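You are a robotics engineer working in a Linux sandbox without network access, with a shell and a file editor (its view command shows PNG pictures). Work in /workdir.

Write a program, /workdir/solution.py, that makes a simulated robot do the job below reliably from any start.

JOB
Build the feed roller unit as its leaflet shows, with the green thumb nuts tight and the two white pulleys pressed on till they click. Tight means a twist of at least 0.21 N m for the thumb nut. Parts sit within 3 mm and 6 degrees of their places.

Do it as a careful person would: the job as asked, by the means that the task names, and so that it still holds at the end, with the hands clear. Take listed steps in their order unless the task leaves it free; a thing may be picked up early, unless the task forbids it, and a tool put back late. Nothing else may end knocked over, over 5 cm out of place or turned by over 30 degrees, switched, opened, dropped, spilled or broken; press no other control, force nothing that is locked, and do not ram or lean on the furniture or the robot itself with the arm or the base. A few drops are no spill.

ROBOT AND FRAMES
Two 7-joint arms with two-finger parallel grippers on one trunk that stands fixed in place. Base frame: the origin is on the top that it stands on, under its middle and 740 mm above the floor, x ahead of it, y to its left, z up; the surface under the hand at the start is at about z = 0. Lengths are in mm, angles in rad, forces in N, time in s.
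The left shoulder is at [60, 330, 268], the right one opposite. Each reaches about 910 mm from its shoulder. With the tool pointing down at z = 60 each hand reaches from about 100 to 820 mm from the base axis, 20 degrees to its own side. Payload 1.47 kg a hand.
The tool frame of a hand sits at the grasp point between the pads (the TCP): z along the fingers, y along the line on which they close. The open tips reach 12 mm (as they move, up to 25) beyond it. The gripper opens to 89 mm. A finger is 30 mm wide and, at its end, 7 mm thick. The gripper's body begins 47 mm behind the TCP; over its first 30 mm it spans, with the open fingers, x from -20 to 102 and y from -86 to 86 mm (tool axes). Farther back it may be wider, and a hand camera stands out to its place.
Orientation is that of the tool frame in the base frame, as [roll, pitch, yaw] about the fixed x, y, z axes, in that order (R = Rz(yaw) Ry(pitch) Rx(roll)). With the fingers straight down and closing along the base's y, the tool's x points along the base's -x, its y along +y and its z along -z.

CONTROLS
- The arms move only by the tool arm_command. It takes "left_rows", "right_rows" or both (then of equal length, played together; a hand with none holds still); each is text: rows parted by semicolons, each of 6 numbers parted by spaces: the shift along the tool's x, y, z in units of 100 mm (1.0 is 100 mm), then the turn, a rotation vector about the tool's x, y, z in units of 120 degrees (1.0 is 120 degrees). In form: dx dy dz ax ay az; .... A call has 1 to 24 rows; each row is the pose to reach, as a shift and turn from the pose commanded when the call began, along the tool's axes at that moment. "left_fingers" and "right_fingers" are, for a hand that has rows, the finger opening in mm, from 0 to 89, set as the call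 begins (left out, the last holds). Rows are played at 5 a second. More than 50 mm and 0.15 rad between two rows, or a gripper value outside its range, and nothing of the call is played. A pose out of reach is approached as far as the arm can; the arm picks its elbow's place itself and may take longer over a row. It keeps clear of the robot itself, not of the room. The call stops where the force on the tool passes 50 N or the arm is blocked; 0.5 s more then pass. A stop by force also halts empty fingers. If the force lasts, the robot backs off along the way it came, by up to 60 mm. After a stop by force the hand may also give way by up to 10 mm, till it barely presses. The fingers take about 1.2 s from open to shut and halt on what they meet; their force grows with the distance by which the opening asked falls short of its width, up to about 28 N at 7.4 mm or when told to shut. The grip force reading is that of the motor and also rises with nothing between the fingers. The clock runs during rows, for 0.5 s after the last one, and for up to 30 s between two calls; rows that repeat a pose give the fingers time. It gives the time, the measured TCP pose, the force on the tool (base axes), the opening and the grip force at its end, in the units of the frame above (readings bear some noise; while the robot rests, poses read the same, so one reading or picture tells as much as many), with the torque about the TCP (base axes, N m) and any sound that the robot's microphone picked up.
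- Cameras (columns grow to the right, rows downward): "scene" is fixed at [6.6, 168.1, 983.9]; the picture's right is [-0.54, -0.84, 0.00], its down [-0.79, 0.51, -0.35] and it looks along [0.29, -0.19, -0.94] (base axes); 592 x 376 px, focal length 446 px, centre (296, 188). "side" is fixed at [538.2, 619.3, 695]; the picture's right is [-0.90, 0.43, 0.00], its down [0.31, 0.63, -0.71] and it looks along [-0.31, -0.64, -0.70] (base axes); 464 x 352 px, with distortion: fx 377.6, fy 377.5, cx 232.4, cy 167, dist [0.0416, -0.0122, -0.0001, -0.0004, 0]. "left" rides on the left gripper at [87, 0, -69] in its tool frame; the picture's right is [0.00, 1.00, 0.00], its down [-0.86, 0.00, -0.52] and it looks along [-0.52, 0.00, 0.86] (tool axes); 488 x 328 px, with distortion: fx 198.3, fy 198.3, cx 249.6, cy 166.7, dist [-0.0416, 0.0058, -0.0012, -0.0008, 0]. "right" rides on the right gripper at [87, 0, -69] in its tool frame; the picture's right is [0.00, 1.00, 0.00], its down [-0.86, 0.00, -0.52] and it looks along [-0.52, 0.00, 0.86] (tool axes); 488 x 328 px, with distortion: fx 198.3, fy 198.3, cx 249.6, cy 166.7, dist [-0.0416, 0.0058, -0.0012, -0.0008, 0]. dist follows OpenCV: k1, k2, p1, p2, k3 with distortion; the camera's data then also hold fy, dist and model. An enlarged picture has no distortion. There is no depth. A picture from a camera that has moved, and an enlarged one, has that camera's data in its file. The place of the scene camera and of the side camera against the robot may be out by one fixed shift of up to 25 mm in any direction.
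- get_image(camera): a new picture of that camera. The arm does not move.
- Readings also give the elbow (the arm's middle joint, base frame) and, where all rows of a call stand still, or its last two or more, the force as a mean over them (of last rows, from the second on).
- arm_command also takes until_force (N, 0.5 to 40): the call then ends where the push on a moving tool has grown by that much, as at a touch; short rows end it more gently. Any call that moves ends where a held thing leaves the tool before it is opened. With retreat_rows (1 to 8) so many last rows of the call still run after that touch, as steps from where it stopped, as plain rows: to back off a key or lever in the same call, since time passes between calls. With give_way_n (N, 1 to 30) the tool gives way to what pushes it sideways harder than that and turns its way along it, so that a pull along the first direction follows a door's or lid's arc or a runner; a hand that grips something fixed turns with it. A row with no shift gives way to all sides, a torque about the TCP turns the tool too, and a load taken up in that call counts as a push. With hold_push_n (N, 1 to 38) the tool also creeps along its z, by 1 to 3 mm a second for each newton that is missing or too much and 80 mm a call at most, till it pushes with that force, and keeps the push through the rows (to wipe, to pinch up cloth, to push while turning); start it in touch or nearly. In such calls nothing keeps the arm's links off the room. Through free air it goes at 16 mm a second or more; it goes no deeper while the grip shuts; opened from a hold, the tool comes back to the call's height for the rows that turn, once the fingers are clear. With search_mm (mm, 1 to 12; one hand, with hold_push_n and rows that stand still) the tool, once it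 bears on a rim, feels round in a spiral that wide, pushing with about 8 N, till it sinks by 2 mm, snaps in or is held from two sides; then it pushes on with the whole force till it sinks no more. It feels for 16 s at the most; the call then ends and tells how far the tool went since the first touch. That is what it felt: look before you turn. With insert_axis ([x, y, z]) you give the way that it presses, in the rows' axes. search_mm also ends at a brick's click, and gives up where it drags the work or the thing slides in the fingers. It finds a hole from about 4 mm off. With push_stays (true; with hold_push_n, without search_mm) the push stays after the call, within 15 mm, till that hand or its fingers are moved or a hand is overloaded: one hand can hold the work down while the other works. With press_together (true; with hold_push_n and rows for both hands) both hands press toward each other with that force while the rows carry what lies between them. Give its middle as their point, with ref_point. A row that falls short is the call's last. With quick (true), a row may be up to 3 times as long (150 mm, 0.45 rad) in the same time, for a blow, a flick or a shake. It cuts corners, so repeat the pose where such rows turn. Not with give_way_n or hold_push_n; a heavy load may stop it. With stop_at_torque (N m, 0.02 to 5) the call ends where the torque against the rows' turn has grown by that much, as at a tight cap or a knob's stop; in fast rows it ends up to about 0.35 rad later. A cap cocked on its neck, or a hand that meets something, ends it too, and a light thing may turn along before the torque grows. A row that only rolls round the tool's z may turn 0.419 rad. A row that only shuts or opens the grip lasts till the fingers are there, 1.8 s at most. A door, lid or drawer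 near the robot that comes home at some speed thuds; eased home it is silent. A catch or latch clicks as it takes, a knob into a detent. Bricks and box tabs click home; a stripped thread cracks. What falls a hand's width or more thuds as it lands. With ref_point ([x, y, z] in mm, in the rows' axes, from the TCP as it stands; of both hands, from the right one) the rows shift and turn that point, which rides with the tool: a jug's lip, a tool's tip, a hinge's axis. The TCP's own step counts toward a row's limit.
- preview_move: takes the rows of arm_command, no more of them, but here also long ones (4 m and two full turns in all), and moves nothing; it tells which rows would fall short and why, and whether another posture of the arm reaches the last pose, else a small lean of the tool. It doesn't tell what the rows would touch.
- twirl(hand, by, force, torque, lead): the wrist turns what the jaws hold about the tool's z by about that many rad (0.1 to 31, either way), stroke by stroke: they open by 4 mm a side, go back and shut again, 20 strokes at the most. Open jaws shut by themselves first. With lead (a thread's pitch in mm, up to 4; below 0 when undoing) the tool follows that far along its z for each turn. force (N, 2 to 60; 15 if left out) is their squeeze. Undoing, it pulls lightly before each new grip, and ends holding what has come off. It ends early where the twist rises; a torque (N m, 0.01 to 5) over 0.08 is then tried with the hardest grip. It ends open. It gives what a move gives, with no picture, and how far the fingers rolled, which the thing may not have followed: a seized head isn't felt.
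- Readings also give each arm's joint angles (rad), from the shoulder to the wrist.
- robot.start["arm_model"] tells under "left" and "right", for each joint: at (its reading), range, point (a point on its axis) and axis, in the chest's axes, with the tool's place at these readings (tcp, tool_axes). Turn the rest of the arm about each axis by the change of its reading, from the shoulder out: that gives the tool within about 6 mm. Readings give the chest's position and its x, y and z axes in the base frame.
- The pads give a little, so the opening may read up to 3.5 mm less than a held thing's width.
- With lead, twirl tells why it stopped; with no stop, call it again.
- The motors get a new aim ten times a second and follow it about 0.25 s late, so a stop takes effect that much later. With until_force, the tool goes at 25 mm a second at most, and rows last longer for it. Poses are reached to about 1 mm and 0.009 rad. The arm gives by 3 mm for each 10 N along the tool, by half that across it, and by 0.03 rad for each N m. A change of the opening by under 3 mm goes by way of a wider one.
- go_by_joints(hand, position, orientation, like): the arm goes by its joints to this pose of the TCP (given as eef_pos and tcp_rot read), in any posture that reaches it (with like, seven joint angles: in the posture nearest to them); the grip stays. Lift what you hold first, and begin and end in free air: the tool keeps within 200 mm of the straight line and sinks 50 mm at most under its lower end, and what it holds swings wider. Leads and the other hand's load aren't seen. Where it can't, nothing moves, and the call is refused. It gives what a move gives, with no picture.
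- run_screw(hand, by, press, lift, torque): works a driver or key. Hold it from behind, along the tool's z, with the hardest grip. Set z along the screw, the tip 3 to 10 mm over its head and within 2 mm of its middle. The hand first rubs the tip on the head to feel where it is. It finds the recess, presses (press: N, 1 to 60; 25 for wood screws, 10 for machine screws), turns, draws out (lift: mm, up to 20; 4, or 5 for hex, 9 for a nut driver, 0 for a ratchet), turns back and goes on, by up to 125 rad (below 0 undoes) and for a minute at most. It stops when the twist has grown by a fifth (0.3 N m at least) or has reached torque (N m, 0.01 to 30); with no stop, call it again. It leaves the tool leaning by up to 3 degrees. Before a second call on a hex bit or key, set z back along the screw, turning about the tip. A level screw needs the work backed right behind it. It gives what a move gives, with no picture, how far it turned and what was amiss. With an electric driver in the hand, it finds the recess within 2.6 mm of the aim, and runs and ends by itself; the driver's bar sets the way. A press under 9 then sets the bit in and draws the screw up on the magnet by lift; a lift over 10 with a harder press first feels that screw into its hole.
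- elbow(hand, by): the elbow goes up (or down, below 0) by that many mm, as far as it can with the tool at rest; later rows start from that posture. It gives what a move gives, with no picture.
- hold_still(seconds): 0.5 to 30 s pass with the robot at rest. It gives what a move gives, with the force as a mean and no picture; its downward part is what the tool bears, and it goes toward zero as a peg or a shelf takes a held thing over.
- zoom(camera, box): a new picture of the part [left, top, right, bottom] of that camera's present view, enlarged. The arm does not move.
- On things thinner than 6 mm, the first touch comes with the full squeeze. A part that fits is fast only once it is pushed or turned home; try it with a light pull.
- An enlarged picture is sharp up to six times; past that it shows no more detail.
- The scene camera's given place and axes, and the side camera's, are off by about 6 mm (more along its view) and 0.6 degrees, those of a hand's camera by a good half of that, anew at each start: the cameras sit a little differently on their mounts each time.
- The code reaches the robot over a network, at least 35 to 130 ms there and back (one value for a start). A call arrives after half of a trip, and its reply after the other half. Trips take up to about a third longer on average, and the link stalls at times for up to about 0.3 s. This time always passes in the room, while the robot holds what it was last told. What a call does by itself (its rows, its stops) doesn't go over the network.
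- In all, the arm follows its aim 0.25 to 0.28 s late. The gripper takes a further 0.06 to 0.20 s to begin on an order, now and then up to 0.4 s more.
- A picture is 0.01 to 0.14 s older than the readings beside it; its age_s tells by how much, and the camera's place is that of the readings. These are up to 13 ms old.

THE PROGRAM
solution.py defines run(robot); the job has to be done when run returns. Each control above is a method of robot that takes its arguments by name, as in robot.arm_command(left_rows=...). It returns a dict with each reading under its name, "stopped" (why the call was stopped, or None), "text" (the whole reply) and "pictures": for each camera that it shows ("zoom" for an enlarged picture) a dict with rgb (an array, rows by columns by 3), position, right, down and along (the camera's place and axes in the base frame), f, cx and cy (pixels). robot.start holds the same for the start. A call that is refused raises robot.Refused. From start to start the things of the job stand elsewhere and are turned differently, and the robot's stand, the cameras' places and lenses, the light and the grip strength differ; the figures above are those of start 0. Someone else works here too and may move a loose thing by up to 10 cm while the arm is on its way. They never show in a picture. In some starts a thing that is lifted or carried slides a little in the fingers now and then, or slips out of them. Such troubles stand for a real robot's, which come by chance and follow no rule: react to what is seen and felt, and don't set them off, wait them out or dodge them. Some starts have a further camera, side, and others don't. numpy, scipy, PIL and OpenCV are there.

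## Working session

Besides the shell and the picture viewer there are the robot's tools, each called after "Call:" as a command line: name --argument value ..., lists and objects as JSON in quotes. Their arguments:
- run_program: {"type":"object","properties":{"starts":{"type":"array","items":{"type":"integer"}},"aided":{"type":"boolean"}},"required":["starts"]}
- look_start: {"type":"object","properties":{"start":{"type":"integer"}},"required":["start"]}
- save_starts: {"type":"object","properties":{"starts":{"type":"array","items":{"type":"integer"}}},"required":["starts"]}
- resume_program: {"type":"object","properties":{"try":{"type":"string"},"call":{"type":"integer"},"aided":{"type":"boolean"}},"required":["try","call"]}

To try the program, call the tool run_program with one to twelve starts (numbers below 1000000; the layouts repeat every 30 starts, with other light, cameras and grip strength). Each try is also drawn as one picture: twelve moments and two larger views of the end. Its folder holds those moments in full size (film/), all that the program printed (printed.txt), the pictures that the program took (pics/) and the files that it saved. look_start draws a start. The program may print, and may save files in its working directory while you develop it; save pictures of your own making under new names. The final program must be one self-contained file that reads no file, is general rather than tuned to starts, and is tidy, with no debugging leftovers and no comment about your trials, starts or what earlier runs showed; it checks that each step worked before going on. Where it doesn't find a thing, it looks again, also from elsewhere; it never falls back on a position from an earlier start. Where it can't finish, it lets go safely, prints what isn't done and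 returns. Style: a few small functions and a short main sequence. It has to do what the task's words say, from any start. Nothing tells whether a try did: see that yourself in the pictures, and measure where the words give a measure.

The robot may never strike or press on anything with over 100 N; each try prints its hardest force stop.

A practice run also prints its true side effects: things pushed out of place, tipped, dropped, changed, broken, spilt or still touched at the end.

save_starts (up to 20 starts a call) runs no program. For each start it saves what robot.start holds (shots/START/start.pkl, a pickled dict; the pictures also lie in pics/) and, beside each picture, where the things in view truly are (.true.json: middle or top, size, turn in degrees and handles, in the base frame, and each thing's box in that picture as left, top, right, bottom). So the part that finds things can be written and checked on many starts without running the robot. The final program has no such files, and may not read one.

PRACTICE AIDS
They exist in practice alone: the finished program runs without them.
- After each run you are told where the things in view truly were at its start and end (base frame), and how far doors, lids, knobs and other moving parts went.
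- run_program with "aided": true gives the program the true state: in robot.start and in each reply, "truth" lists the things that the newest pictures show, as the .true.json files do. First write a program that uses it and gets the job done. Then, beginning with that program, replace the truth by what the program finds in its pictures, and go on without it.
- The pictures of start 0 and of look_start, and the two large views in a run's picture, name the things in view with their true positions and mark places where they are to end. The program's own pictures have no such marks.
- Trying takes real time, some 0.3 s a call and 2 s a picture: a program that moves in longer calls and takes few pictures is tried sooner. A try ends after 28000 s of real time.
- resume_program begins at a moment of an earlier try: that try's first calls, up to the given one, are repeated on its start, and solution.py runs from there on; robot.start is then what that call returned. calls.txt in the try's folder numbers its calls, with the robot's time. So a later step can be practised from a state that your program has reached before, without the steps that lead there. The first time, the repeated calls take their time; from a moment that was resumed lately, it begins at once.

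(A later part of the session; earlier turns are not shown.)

Call:
run_program --starts '[0,10,2]'

```text
start 0: the program ran to its end; ended at 429 s after 192 calls; force stops 0; side effects: feed bush is still touched; picture: runs/016_start0/film.png
truly, at the start (base frame, mm): bronze bush middle [297.0, 302.0, 17.0], turned -136.0 degrees; roller shaft middle [362.0, 215.0, 75.0], turned 97.0 degrees; feed roller middle [90.0, -76.0, 11.0], turned 118.0 degrees; feed roller middle [425.0, 296.0, 11.0], turned -56.0 degrees; short sleeve middle [169.0, 11.0, 15.0], turned -66.0 degrees; long pillar middle [349.0, 326.0, 52.0], turned 97.0 degrees; bronze bush middle [499.0, 297.0, 9.0], turned 177.0 degrees; bronze bush middle [446.0, -189.0, 9.0], turned -150.0 degrees; roller shaft middle [382.0, -132.0, 75.0], turned 90.0 degrees; feed roller middle [119.0, -155.0, 11.0], turned 10.0 degrees; feed roller middle [368.0, -182.0, 19.0], turned -15.0 degrees; short sleeve middle [337.0, -1.0, 15.0], turned -16.0 degrees; long pillar middle [382.0, -244.0, 52.0], turned 90.0 degrees; bronze bush middle [61.0, -157.0, 9.0], turned -7.0 degrees; top plate middle [417.0, 1.0, 5.0], turned -75.0 degrees; thumb nut middle [142.0, 60.0, 8.0], turned -105.0 degrees
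truly, at the end (base frame, mm): bronze bush middle [265.0, 28.0, 45.0], turned -58.0 degrees; roller shaft middle [362.0, 215.0, 75.0], turned 97.0 degrees; feed roller middle [90.0, -76.0, 11.0], turned 118.0 degrees; feed roller middle [425.0, 296.0, 11.0], turned -56.0 degrees; short sleeve middle [169.0, 11.0, 15.0], turned -66.0 degrees; long pillar middle [349.0, 326.0, 52.0], turned 97.0 degrees; bronze bush middle [499.0, 297.0, 9.0], turned 177.0 degrees; bronze bush middle [446.0, -189.0, 9.0], turned -150.0 degrees; roller shaft middle [382.0, -132.0, 75.0], turned 90.0 degrees; feed roller middle [119.0, -155.0, 11.0], turned 10.0 degrees; feed roller middle [368.0, -182.0, 19.0], turned -15.0 degrees; short sleeve middle [337.0, -1.0, 15.0], turned -16.0 degrees; long pillar middle [382.0, -244.0, 52.0], turned 90.0 degrees; bronze bush middle [61.0, -157.0, 9.0], turned -7.0 degrees; top plate middle [417.0, 1.0, 5.0], turned -75.0 degrees; thumb nut middle [142.0, 60.0, 8.0], turned -105.0 degrees
 File "solution.py", line 1291, in g
    try: r = f(self, *a, **k)
             ~^^^^^^^^^^^^^^^
  File "solution.py", line 1193, in fit
    self.bring(arm, shape, held, seat, seat.p[2] - step.middle + step.mouth, 60)
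    ~~~~~~~~~~^^^^^^^^^^^^^^^^^^^^^^^^^^^^^^^^^^^^^^^^^^^^^^^^^^^^^^^^^^^^^^^^^^
  File "solution.py", line 1291, in g
    try: r = f(self, *a, **k)
             ~^^^^^^^^^^^^^^^
  File "solution.py", line 1136, in bring
    held = self.in_hand(arm, shape, held)
  File "solution.py", line 1291, in g
    try: r = f(self, *a, **k)
             ~^^^^^^^^^^^^^^^
  File "solution.py", line 1303, in g
    try: return f(self, *a, **k)
                ~^^^^^^^^^^^^^^^
  File "solution.py", line 1119, in in_hand
    fit = fits[fits[1].score > fits[0].score + 0.05]
          ~~~~^^^^^^^^^^^^^^^^^^^^^^^^^^^^^^^^^^^^^^
TypeError: list indices must be integers or slices, not numpy.bool

calls 192 clock 428.7 real 379

start 10: the program ran to its end; ended at 606 s after 379 calls; force stops 0; side effects: feed bush is still touched; picture: runs/016_start10/film.png
truly, at the start (base frame, mm): bronze bush middle [452.0, 167.0, 9.0], turned -1.0 degrees; roller shaft middle [382.0, 252.0, 75.0], turned 90.0 degrees; feed roller middle [532.0, 359.0, 11.0], turned 114.0 degrees; feed roller middle [40.0, 215.0, 11.0], turned -8.0 degrees; short sleeve middle [204.0, 324.0, 23.0], turned -18.0 degrees; long pillar middle [382.0, 364.0, 52.0], turned 90.0 degrees; bronze bush middle [444.0, 282.0, 9.0], turned 3.0 degrees; bronze bush middle [331.0, 13.0, 9.0], turned 145.0 degrees; roller shaft middle [382.0, -32.0, 75.0], turned 90.0 degrees; feed roller middle [188.0, -144.0, 19.0], turned -88.0 degrees; feed roller middle [189.0, 23.0, 11.0], turned -95.0 degrees; short sleeve middle [302.0, -133.0, 23.0], turned 54.0 degrees; long pillar middle [382.0, -144.0, 52.0], turned 90.0 degrees; bronze bush middle [114.0, -61.0, 9.0], turned -21.0 degrees; top plate middle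 [364.0, 127.0, 5.0], turned -85.0 degrees; thumb nut middle [143.0, 420.0, 8.0], turned -47.0 degrees
truly, at the end (base frame, mm): bronze bush middle [452.0, 167.0, 9.0], turned -1.0 degrees; roller shaft middle [382.0, 252.0, 75.0], turned 90.0 degrees; feed roller middle [532.0, 359.0, 11.0], turned 114.0 degrees; feed roller middle [40.0, 215.0, 11.0], turned -8.0 degrees; short sleeve middle [204.0, 324.0, 23.0], turned -18.0 degrees; long pillar middle [382.0, 364.0, 52.0], turned 90.0 degrees; bronze bush middle [262.0, 129.0, 42.0], turned 142.0 degrees; bronze bush middle [331.0, 13.0, 9.0], turned 145.0 degrees; roller shaft middle [382.0, -32.0, 75.0], turned 90.0 degrees; feed roller middle [188.0, -144.0, 19.0], turned -88.0 degrees; feed roller middle [189.0, 23.0, 11.0], turned -95.0 degrees; short sleeve middle [302.0, -133.0, 23.0], turned 54.0 degrees; long pillar middle [382.0, -144.0, 52.0], turned 90.0 degrees; bronze bush middle [138.0, -230.0, 9.0], turned 39.0 degrees; top plate middle [364.0, 127.0, 5.0], turned -85.0 degrees; thumb nut middle [143.0, 420.0, 8.0], turned -47.0 degrees
the bronze bush is not in the fingers
 File "solution.py", line 1291, in g
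    try: r = f(self, *a, **k)
             ~^^^^^^^^^^^^^^^
  File "solution.py", line 1193, in fit
    self.bring(arm, shape, held, seat, seat.p[2] - step.middle + step.mouth, 60)
    ~~~~~~~~~~^^^^^^^^^^^^^^^^^^^^^^^^^^^^^^^^^^^^^^^^^^^^^^^^^^^^^^^^^^^^^^^^^^
  File "solution.py", line 1291, in g
    try: r = f(self, *a, **k)
             ~^^^^^^^^^^^^^^^
  File "solution.py", line 1136, in bring
    held = self.in_hand(arm, shape, held)
  File "solution.py", line 1291, in g
    try: r = f(self, *a, **k)
             ~^^^^^^^^^^^^^^^
  File "solution.py", line 1303, in g
    try: return f(self, *a, **k)
                ~^^^^^^^^^^^^^^^
  File "solution.py", line 1119, in in_hand
    fit = fits[fits[1].score > fits[0].score + 0.05]
          ~~~~^^^^^^^^^^^^^^^^^^^^^^^^^^^^^^^^^^^^^^
TypeError: list indices must be integers or slices, not numpy.bool

calls 379 clock 606.3 real 487

start 2: the program ran to its end; ended at 417 s after 192 calls; force stops 0; side effects: feed bush is still touched; picture: runs/016_start2/film.png
truly, at the start (base frame, mm): bronze bush middle [106.0, 6.0, 9.0], turned 62.0 degrees; roller shaft middle [382.0, -48.0, 75.0], turned 90.0 degrees; feed roller middle [402.0, -152.0, 11.0], turned -179.0 degrees; feed roller middle [342.0, -102.0, 11.0], turned -171.0 degrees; short sleeve middle [74.0, -92.0, 15.0], turned 143.0 degrees; long pillar middle [381.0, 64.0, 52.0], turned 90.0 degrees; bronze bush middle [248.0, 162.0, 9.0], turned 4.0 degrees; bronze bush middle [103.0, -154.0, 9.0], turned 131.0 degrees; roller shaft middle [382.0, -332.0, 75.0], turned 90.0 degrees; feed roller middle [424.0, -418.0, 11.0], turned -109.0 degrees; feed roller middle [423.0, -269.0, 11.0], turned -107.0 degrees; short sleeve middle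 [153.0, -526.0, 15.0], turned -137.0 degrees; long pillar middle [382.0, -444.0, 52.0], turned 90.0 degrees; bronze bush middle [86.0, -221.0, 9.0], turned 134.0 degrees; top plate middle [358.0, -210.0, 5.0], turned -92.0 degrees; thumb nut middle [352.0, 15.0, 16.0], turned 125.0 degrees
truly, at the end (base frame, mm): bronze bush middle [260.0, -172.0, 43.0], turned 20.0 degrees; roller shaft middle [382.0, -48.0, 75.0], turned 90.0 degrees; feed roller middle [402.0, -152.0, 11.0], turned -179.0 degrees; feed roller middle [342.0, -102.0, 11.0], turned -171.0 degrees; short sleeve middle [74.0, -92.0, 15.0], turned 143.0 degrees; long pillar middle [381.0, 64.0, 52.0], turned 90.0 degrees; bronze bush middle [248.0, 162.0, 9.0], turned 4.0 degrees; bronze bush middle [103.0, -154.0, 9.0], turned 131.0 degrees; roller shaft middle [382.0, -332.0, 75.0], turned 90.0 degrees; feed roller middle [424.0, -418.0, 11.0], turned -109.0 degrees; feed roller middle [423.0, -269.0, 11.0], turned -107.0 degrees; short sleeve middle [153.0, -526.0, 15.0], turned -137.0 degrees; long pillar middle [382.0, -444.0, 52.0], turned 90.0 degrees; bronze bush middle [86.0, -221.0, 9.0], turned 134.0 degrees; top plate middle [358.0, -210.0, 5.0], turned -92.0 degrees; thumb nut middle [352.0, 15.0, 16.0], turned 125.0 degrees
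 File "solution.py", line 1291, in g
    try: r = f(self, *a, **k)
             ~^^^^^^^^^^^^^^^
  File "solution.py", line 1193, in fit
    self.bring(arm, shape, held, seat, seat.p[2] - step.middle + step.mouth, 60)
    ~~~~~~~~~~^^^^^^^^^^^^^^^^^^^^^^^^^^^^^^^^^^^^^^^^^^^^^^^^^^^^^^^^^^^^^^^^^^
  File "solution.py", line 1291, in g
    try: r = f(self, *a, **k)
             ~^^^^^^^^^^^^^^^
  File "solution.py", line 1136, in bring
    held = self.in_hand(arm, shape, held)
  File "solution.py", line 1291, in g
    try: r = f(self, *a, **k)
             ~^^^^^^^^^^^^^^^
  File "solution.py", line 1303, in g
    try: return f(self, *a, **k)
                ~^^^^^^^^^^^^^^^
  File "solution.py", line 1119, in in_hand
    fit = fits[fits[1].score > fits[0].score + 0.05]
          ~~~~^^^^^^^^^^^^^^^^^^^^^^^^^^^^^^^^^^^^^^
TypeError: list indices must be integers or slices, not numpy.bool

calls 192 clock 416.8 real 397
```

```bash
cd /workdir; ls; wc -l src/* dev/*; cat xb.sh
```

```text
__pycache__
dev
mont.py
pics
runs
shots
solution.py
src
start0
v
xb.sh
   126 src/10_head.py
   107 src/20_parts.py
   183 src/30_vision.py
   127 src/35_find.py
   134 src/40_arm.py
    86 src/45_grasp.py
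   215 src/50_bench.py
   230 src/60_work.py
    22 src/70_main.py
     2 dev/cal0.npy
    27 dev/data.py
    56 dev/fit0.py
    91 dev/harness.py
    45 dev/lib0.py
    14 dev/load.py
    20 dev/mk_truth.py
    21 dev/t_blob.py
    29 dev/t_cal.py
     9 dev/t_cal2.py
    15 dev/t_crops.py
    33 dev/t_dims.py
    13 dev/t_flat.py
    24 dev/t_g.py
    32 dev/t_hint.py
     9 dev/t_id.py
    10 dev/t_id2.py
    14 dev/t_mos.py
     9 dev/t_pad.py
    12 dev/t_pl.py
    21 dev/t_plan.py
    10 dev/t_pole.py
    13 dev/t_sight.py
    16 dev/t_x.py
     6 dev/truth.py
    26 dev/x1.py
    17 dev/x2.py
    24 dev/x3.py
    52 dev/x_common.py
     7 dev/x_truth.py
  1907 total
#!/bin/bash
# experiment build: xb.sh dev/x1.py
cd /workdir; { for f in src/[1-8]* "$@" dev/harness.py; do cat $f; echo; done; } > solution.py; python3 -m py_compile solution.py
```

```bash
cd /workdir; cat src/10_head.py src/20_parts.py src/30_vision.py
```

```text
"""Builds the feed roller unit.

Both hand cameras are calibrated on the base plate and survey the bench. Each
part is then measured from close by, stood upright if need be, carried over,
measured again in the fingers, fitted by touch and checked where it sits.
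Lengths are in mm, angles in rad, forces in N.
"""
from collections import Counter, namedtuple
from functools import lru_cache
from itertools import product

import cv2
import numpy as np
from scipy.optimize import least_squares
from scipy.spatial.transform import Rotation

X, Y, Z = np.eye(3)
DEG = np.pi / 180
LEVEL = X + Y
FLIP = np.diag([1.0, -1.0, -1.0])


# ---------------------------------------------------------------- geometry

class Pose(namedtuple("Pose", "p R")):
    """A place and a rotation matrix; a @ b is the pose b, given in a's frame."""

    def __matmul__(self, other):
        return Pose(self.p + self.R @ other.p, self.R @ other.R)

    def inverse(self):
        return Pose(-self.R.T @ self.p, self.R.T)

    def moved(self, shift):
        return Pose(self.p + shift, self.R)

    def carry(self, points):
        return self.p + points @ self.R.T

    @property
    def axis(self):
        return self.R[:, 2]


def unit(v):
    return v / (np.linalg.norm(v, axis=-1, keepdims=True) + 1e-12)


def apart(a, b):
    """The level distance between places."""
    return np.linalg.norm((a - b) * LEVEL, axis=-1)


def spin(vector):
    return cv2.Rodrigues(np.asarray(vector, float))[0]


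def turn_between(start, end):
    """The rotation vector, in base axes, that takes one orientation to another."""
    return Rotation.from_matrix(end @ start.T).as_rotvec()


def heading(angle):
    return np.array([np.cos(angle), np.sin(angle), 0.0])


def bearing(v):
    return np.arctan2(v[1], v[0])


def wrap(angle):
    return (angle + np.pi) % (2 * np.pi) - np.pi


def tilt_of(axis):
    return np.arccos(np.clip(axis[2], -1, 1))


def leaning(azimuth, tilt):
    """The orientation whose z leans by tilt toward azimuth."""
    return spin(Z * azimuth) @ spin(Y * tilt)


def pointing_down(yaw, pitch=0.0):
    """The tool's orientation with its camera side toward yaw, raised by pitch."""
    return leaning(yaw, -pitch) @ FLIP


def spread(reach, step):
    return np.arange(-(reach // step), reach // step + 1) * step


def grid(*ranges):
    return np.stack(np.meshgrid(*ranges, indexing="ij"), -1).reshape(-1, len(ranges))


def circle(radius, centre, count):
    """Points of a level circle, each followed by its tangent."""
    angle = (np.arange(count) + 0.5) * 2 * np.pi / count
    c, s, zero = np.cos(angle), np.sin(angle), np.zeros(count)
    return np.c_[centre + radius * np.c_[c, s, zero], -s, c, zero]


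def segment(start, end, count):
    """Points of a straight edge, each followed by its tangent."""
    start, end = np.asarray(start, float), np.asarray(end, float)
    share = (np.arange(count)[:, None] + 0.5) / count
    return np.c_[start + share * (end - start), np.tile(unit(end - start), (count, 1))]


class Block(namedtuple("Block", "centre half top yaw radius slope", defaults=(0.0, 0.0, 0.0))):
    """An obstacle: a rounded rectangle on the bench, with a top that may rise along its x."""

    def offsets(self, points):
        """How far points lie beside the block, and how far over its top."""
        dx, dy = points[..., 0] - self.centre[0], points[..., 1] - self.centre[1]
        c, s = np.cos(self.yaw), np.sin(self.yaw)
        x, y = c * dx + s * dy, c * dy - s * dx
        beside = np.hypot((np.abs(x) - self.half[0]).clip(0), (np.abs(y) - self.half[1]).clip(0)) - self.radius
        return beside, points[..., 2] - self.top - self.slope * (x + self.half[0]).clip(0, 2 * self.half[0])

    def gap(self, points):
        beside, over = self.offsets(points)
        return np.maximum(beside, over * 2 / (1 + 2 * self.slope))


# ------------------------------------------------------------------- parts

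class Round:
    """A turned part: cylinders (radius, length) from foot to top, about its middle."""

    rolls = np.arange(0, 360, 12) * DEG

    def __init__(self, name, steps, bore=0.0, hub=0.0, chamfer=0.7, reversible=False):
        self.name, self.bore, self.reversible = name, bore, reversible
        self.length = sum(length for _, length in steps)
        self.radius = max(radius for radius, _ in steps)
        levels = np.cumsum([0] + [length for _, length in steps]) - self.length / 2
        self.steps = np.c_[[radius for radius, _ in steps], levels[:-1], levels[1:]]
        rims = [(r, z, inward) for r, low, high in self.steps for z, inward in ((low, chamfer), (high, -chamfer))]
        rims += [(r, side * self.length / 2, -side * inward) for r, inward in ((bore, chamfer), (hub, 0)) if r
                 for side in (-1, 1)]
        self.rims = np.vstack([np.c_[circle(r, Z * z, count), np.full(count, inward)]
                               for r, z, inward in rims for count in [int(14 + 1.6 * r)]])
        self.width, self.long = 2 * self.radius, self.length > 50
        low, high = self.waist = self.steps[self.steps[:, 0].argmax(), 1:]
        self.skin = np.vstack([circle(0.85 * self.radius, Z * z, 16)[:, :3] for z in np.linspace(low + 1, high - 1, 4)])
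        self.corners = grid([-self.radius, self.radius], [-self.radius, self.radius], [-self.length / 2, self.length / 2])

    def outline(self, eye):
        """The rims and flanks seen from eye, as points and tangents in the part's frame."""
        foreshortening = np.linalg.norm(np.cross(self.rims[:, 3:6], unit(eye)), axis=1)
        edges = [self.rims[np.arange(len(self.rims)) * 0.618 % 1 < foreshortening]]
        for (radius, low, high), side in product(self.steps, (-1, 1)):
            foot = radius * heading(bearing(eye) + side * np.arccos(radius / max(np.hypot(*eye[:2]), radius)))
            count = min(int((high - low) * np.hypot(*unit(eye)[:2]) / 2.2), 16)
            edges.append(np.c_[segment(foot + Z * low, foot + Z * high, count), np.zeros(count)])
        edges = np.vstack(edges)
        edges = edges[~self.hides(edges[:, :3], eye)]
        return edges[:, :3] + edges[:, 6:] * Z, edges[:, 3:6]

    def hides(self, points, eye):
        ray, hidden = eye - points, np.zeros(len(points), bool)
        nearest = -(points[:, :2] * ray[:, :2]).sum(1) / (ray[:, :2] ** 2).sum(1)
        for radius, low, high in self.steps:
            first, last = np.sort((np.array([low + 0.1, high - 0.1]) - points[:, 2:]) / (ray[:, 2:] + 1e-9)).clip(0, 1).T
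            passing = points[:, :2] + nearest.clip(first, last)[:, None] * ray[:, :2]
            hidden |= (last > first) & (np.hypot(*passing.T) < radius - 0.1)
        return hidden

    def depth(self, R):
        """How far the part reaches below its middle when turned by R."""
        rise = R[2, 2]
        return (self.steps[:, :1] * np.sqrt(max(1 - rise ** 2, 0)) - self.steps[:, 1:] * rise).max()

    def block(self, pose):
        half = (np.hypot(*pose.axis[:2]) * self.length / 2, 0)
        return Block(pose.p, half, pose.p[2] + self.depth(-pose.R), bearing(pose.axis), self.radius)


class Plate:
    """A flat bar with holes (place along x, radius), about its middle."""

    rolls, reversible, long = (0.0, np.pi), True, False

    def __init__(self, name, size, holes=()):
        self.name, self.size = name, np.array(size, float)
        self.width, self.length, self.waist = size[1], size[2], (-size[2] / 2, size[2] / 2)
        self.corners = self.size / 2 * grid([-1, 1], [-1, 1], [-1, 1])
        rim = self.corners[[1, 5, 7, 3]]
        self.edges = np.vstack([segment(rim[k - 1], rim[k], 16 + 14 * (k % 2)) for k in range(4)]
                               + [circle(r, X * x + Z * (size[2] / 2 - 0.7), 20) for x, r in holes])

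    def outline(self, eye):
        return self.edges[:, :3], self.edges[:, 3:]

    def depth(self, R):
        return np.abs(R[2]) @ self.size / 2

    def block(self, pose):
        return Block(pose.p, self.size / 2, pose.p[2] + self.depth(pose.R), bearing(pose.R[:, 0]))


SHAFT_X, STUD_X, STUD_TOP = 17.0, 66.0, 127.0
BASE = Plate("base plate", (180, 80, 16), [(-SHAFT_X, 7.15), (SHAFT_X, 7.15)])
TOP = Plate("top plate", (164, 40, 10), [(-STUD_X, 4.4), (-SHAFT_X, 7.15), (SHAFT_X, 7.15), (STUD_X, 4.4)])
PAD = Plate("pad", (225, 150, 8))
RACK = Plate("pin rack", (84, 84, 15))
BUSH = Round("bronze bush", [(7, 9.5), (11, 9)], bore=4.15)
SHAFT = Round("roller shaft", [(4, 17), (5, 77), (4, 22), (3, 14)], chamfer=0.5)
ROLLER = Round("feed roller", [(15, 22)], bore=5.2, hub=9.5, chamfer=1.0, reversible=True)
SLEEVE = Round("short sleeve", [(9, 30)], bore=5.2, reversible=True)
PILLAR = Round("long pillar", [(8, 88)], bore=4.3, reversible=True)
NUT = Round("thumb nut", [(8, 6), (14.8, 10)], bore=4.1, chamfer=0.6)
PULLEY = Round("pulley", [(13, 14)], bore=3.0, chamfer=0.2, reversible=True)

# The leaflet's steps: the part, its places along the base plate, the height of its middle
# over the base plate's top when it is home, and the height at which its foot first engages.
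Step = namedtuple("Step", "shape places middle mouth")
ON_SHAFTS, ON_STUDS = (SHAFT_X, -SHAFT_X), (STUD_X, -STUD_X)
STEPS = [Step(BUSH, ON_SHAFTS, -0.25, 0), Step(SHAFT, ON_SHAFTS, 57, 9), Step(ROLLER, ON_SHAFTS, 20, 122),
         Step(SLEEVE, ON_SHAFTS, 46, 122), Step(ROLLER, ON_SHAFTS, 72, 122), Step(PILLAR, ON_STUDS, 44, 111),
         Step(TOP, (0.0,), 93, 122), Step(NUT, ON_STUDS, 106, 111), Step(BUSH, ON_SHAFTS, 97.75, 122),
         Step(PULLEY, ON_SHAFTS, 115, 122)]
KIT = Counter(step.shape for step in STEPS for _ in step.places)

# Lowest and highest tint against the bench (log red/green, log green/blue), and log brightness against the surround.
TINTS = {BASE: ((-0.7, -0.15), (-0.17, 0.17)), TOP: ((-2, -2), (-0.2, -0.18)), PAD: ((-0.05, 0.1), (0.45, 0.8)),
         BUSH: ((-0.05, 0.1), (0.6, 1.6)), ROLLER: ((0.25, 0.1), (2, 2)), SLEEVE: ((-0.2, -0.3), (0.25, 0.25)),
         NUT: ((-3, 0.1), (-0.25, 2)), PULLEY: ((-0.15, -0.15), (0.2, 0.2)),
         PILLAR: ((-0.2, -0.3), (0.3, 0.45)), SHAFT: ((-0.2, -0.3), (0.35, 0.6))}
TINTS[RACK] = TINTS[PAD]
SHADES = {SLEEVE: (-9, -0.25), PULLEY: (0, 9)}
# ------------------------------------------------------------------ vision

def edge_tensor(image):
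    """The colour gradient's products xx, xy and yy at each pixel."""
    image = cv2.GaussianBlur(image, (0, 0), 0.7)
    gx, gy = (cv2.Sobel(image, cv2.CV_32F, *order) / 8 for order in ((1, 0), (0, 1)))
    return np.dstack([(gx * gx).sum(2), (gx * gy).sum(2), (gy * gy).sum(2)])


def ridges(tensor):
    """A vector at each pixel: about 1 long on any clear edge, at twice the angle of its normal."""
    xx, xy, yy = np.moveaxis(tensor, 2, 0)
    return np.dstack([xx - yy, 2 * xy]) / (cv2.dilate(xx + yy, np.ones((3, 3))) + 0.05)[..., None]


def camera_pose(picture):
    return Pose(np.array(picture["position"]), np.array([picture[name] for name in ("right", "down", "along")]).T)


class View:
    """An enlarged picture with its camera's place and the edges that it shows."""

    def __init__(self, picture, distance, error, grey):
        self.rgb, self.f, self.grey = picture["rgb"], picture["f"], grey
        self.centre = np.array([picture["cx"], picture["cy"]]) - 0.5
        self.told = camera_pose(picture)
        self.correct(error)
        image = np.sqrt(self.rgb.astype(np.float32))
        self.tensor = edge_tensor(image)
        self.scale = min(1.0, distance / self.f / 0.7)
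        self.field = ridges(edge_tensor(cv2.resize(image, None, fx=self.scale, fy=self.scale,
                                                   interpolation=cv2.INTER_AREA)))

    def correct(self, error):
        self.eye, self.axes = self.told @ Pose(error[:3], spin(error[3:]))

    def project(self, points):
        local = (points - self.eye) @ self.axes
        return self.centre + self.f * local[..., :2] / local[..., 2:]

    def on_plane(self, pixels, height):
        pixels = np.asarray(pixels, float)
        rays = np.insert((pixels - self.centre) / self.f, 2, 1.0, axis=-1) @ self.axes.T
        return self.eye + rays * (height - self.eye[2]) / rays[..., 2:]

    def shows(self, points, margin=2):
        pixels = self.project(points)
        return ((pixels > margin) & (pixels < np.array(self.rgb.shape[1::-1]) - 1 - margin)).all(-1)

    def sample(self, image, points):
        pixels = self.project(points).astype(np.float32)
        return cv2.remap(image, pixels[..., 0], pixels[..., 1], cv2.INTER_CUBIC)

    def trace(self, shape, pose):
        """A shape's visible edge points, the way across each in space, and its normal in the picture."""
        points, tangents = shape.outline(pose.R.T @ (self.eye - pose.p))
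        points, tangents = pose.carry(points), tangents @ pose.R.T
        along = unit(self.project(points + 0.1 * tangents) - self.project(points))
        return points, unit(np.cross(points - self.eye, tangents)), along[:, 1] - 1j * along[:, 0]

    def agreement(self, shape, pose, shifts):
        """For each shift of the shape, how much of its outline lies on edges (0 to 1)."""
        points, _, normal = self.trace(shape, pose)
        pixels = ((self.project(points) + 0.5) * self.scale).astype(int)
        steps = np.rint((self.project(pose.p + shifts) - self.project(pose.p)) * self.scale).astype(int)
        inner, outer = pixels - pixels.min(0), steps - steps.min(0)
        size = inner.max(0) + outer.max(0) + 1
        if size.max() > 1500:
            return np.zeros(len(shifts))
        template = np.zeros((inner[:, 1].max() + 1, inner[:, 0].max() + 1, 2), np.float32)
        np.add.at(template, (inner[:, 1], inner[:, 0]), np.c_[(normal ** 2).real, (normal ** 2).imag] / len(points))
        window = cv2.warpAffine(self.field, np.c_[np.eye(2), -pixels.min(0) - steps.min(0)], size.tolist(),
                                flags=cv2.INTER_NEAREST)
        return cv2.matchTemplate(window, template, cv2.TM_CCORR)[outer[:, 1], outer[:, 0]]

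    def nearest_edges(self, shape, pose, reach):
        """Outline points, the way across each, how far along it the picture's edge lies, and a weight."""
        points, across, normal = self.trace(shape, pose)
        offsets = np.linspace(-reach, reach, 25)
        tensor = self.sample(self.tensor, points[:, None] + offsets[:, None] * across[:, None])
        weights = np.c_[normal.real ** 2, 2 * normal.real * normal.imag, normal.imag ** 2]
        strength = np.sqrt(np.einsum("pok,pk->po", tensor, weights).clip(0))
        peaks = np.zeros_like(strength)
        peaks[:, 1:-1] = strength[:, 1:-1] * (strength[:, 1:-1] >= np.maximum(strength[:, :-2], strength[:, 2:]))
        best = (np.sqrt(peaks) * np.exp(-(offsets / reach) ** 2)).argmax(1)
        weight = np.minimum(peaks[np.arange(len(points)), best] / 0.25, 1) * self.shows(points)
        return points, across, offsets[best], weight

    def colour(self, points):
        """The colour at a grid of points, balanced so that the bench is grey and glare white."""
        return np.clip(self.sample(self.rgb, points) / self.grey, 0, 255 / self.grey.max())

    def tint(self, points):
        red, green, blue = np.moveaxis(np.log(self.colour(points) + 4), -1, 0)
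        return np.stack([red - green, green - blue, (red + green + blue) / 3], -1)

    def likeness(self, shape, pose):
        """How well the colours at that pose suit the part (0 to 1)."""
        if isinstance(shape, Plate):
            face = grid(spread(shape.size[0] / 2, 9), spread(shape.size[1] / 2, 9), [shape.length / 2])
            return min(1.0, 2 * suits(self.tint(pose.carry(face)[None]), shape).mean())
        tint = self.tint(pose.carry(shape.skin)[None])[0]
        around = np.median(self.tint(circle(shape.radius + 9, pose.p, 24)[None, :, :3])[0, :, 2])
        low, high = SHADES.get(shape, (-9, 9))
        return min(1.0, 2 * np.mean(suits(tint, shape) & (low < tint[:, 2] - around) & (tint[:, 2] - around < high)))


def suits(tint, shape):
    low, high = TINTS[shape]
    return ((tint[..., :2] > low) & (tint[..., :2] < high)).all(-1)


def bench_colour(views):
    """The prevailing colour in a camera's pictures."""
    pixels = np.vstack([view.rgb[::8, ::8].reshape(-1, 3) for view in views]) + 4.0
    return np.median(pixels / pixels[:, 1:2], axis=0)


Fit = namedtuple("Fit", "shape pose score")


def scan(views, shape, poses, shifts):
    """Each pose at its best shift, the best first."""
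    fits = []
    for pose in poses:
        scores = np.mean([view.agreement(shape, pose, shifts) for view in views], axis=0)
        fits.append(Fit(shape, pose.moved(shifts[scores.argmax()]), scores.max()))
    return sorted(fits, key=lambda fit: -fit.score)


def refine(views, shape, pose, give, axes=np.eye(3), reaches=(2.0, 1.5, 1.0, 0.8, 0.6, 0.6)):
    """Draws the outline onto the edges; give is how far it may shift along and turn about the axes."""
    freedom, total = np.kron(np.eye(2), axes) * give, np.zeros(6)
    for reach in reaches:
        found = [view.nearest_edges(shape, pose, reach) for view in views]
        points, across, offset, weight = (np.concatenate(column) for column in zip(*found))
        slope, step = np.c_[across, np.cross(points - pose.p, across)] @ freedom, np.zeros(6)
        for _ in range(4):
            weighted = slope.T * weight / (1 + ((offset - slope @ step) / (0.35 * reach)) ** 2)
            step = np.linalg.solve(weighted @ slope + np.eye(6), weighted @ offset - total)
        total, twist = total + step, freedom @ step
        pose = Pose(pose.p + twist[:3], spin(twist[3:]) @ pose.R)
    return Fit(shape, pose, np.mean(weight * np.exp(-((offset - slope @ step) / 0.35) ** 2)))


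def resting(shape, place, support, tilts, turns):
    """Poses of a part on a support at that height, at each tilt and so many azimuths."""
    poses = []
    for tilt in tilts:
        half = shape.reversible and tilt == 90
        for k in range(1 if tilt % 180 == 0 else turns // 2 if half else turns):
            R = leaning(2 * np.pi * k / turns, tilt * DEG)
            poses.append(Pose(np.array([place[0], place[1], support + shape.depth(R)]), R))
    return poses


def calibrate(views, base):
    """The camera's error on its mount and the base plate's fit, from several views of the plate."""
    sightings = []
    for view in views:
        rough = scan([view], BASE, [base], grid(spread(14, 1.0), spread(14, 1.0), [0.0]))[0].pose
        seen = refine([view], BASE, rough, (5, 5, 5, 0.02, 0.02, 0.05), reaches=(3, 3, 2, 1.5, 1, 1)).pose
        points, across, offset, weight = view.nearest_edges(BASE, seen, 0.8)
        pixels = view.project(points + offset[:, None] * across)
        sightings.append((seen.inverse().carry(points), pixels, unit(view.project(points + across) - pixels), weight))

    def placed(x):
        return Pose(base.p + x[6:9], spin(Z * x[9]) @ base.R)

    def misfit(x):
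        gaps = [x[:6] / (30, 30, 30, 0.1, 0.1, 0.1)]
        for view, (points, pixels, normal, weight) in zip(views, sightings):
            view.correct(x[:6])
            gaps.append(((view.project(placed(x).carry(points)) - pixels) * normal).sum(1) * weight)
        return np.concatenate(gaps)

    x = np.zeros(10)
    for scale in (3.0, 0.5):
        x = least_squares(misfit, x, loss="cauchy", f_scale=scale, x_scale="jac").x
    for view in views:
        view.correct(x[:6])
    return x[:6], refine(views, BASE, placed(x), np.zeros(6), reaches=(0.8,))
```

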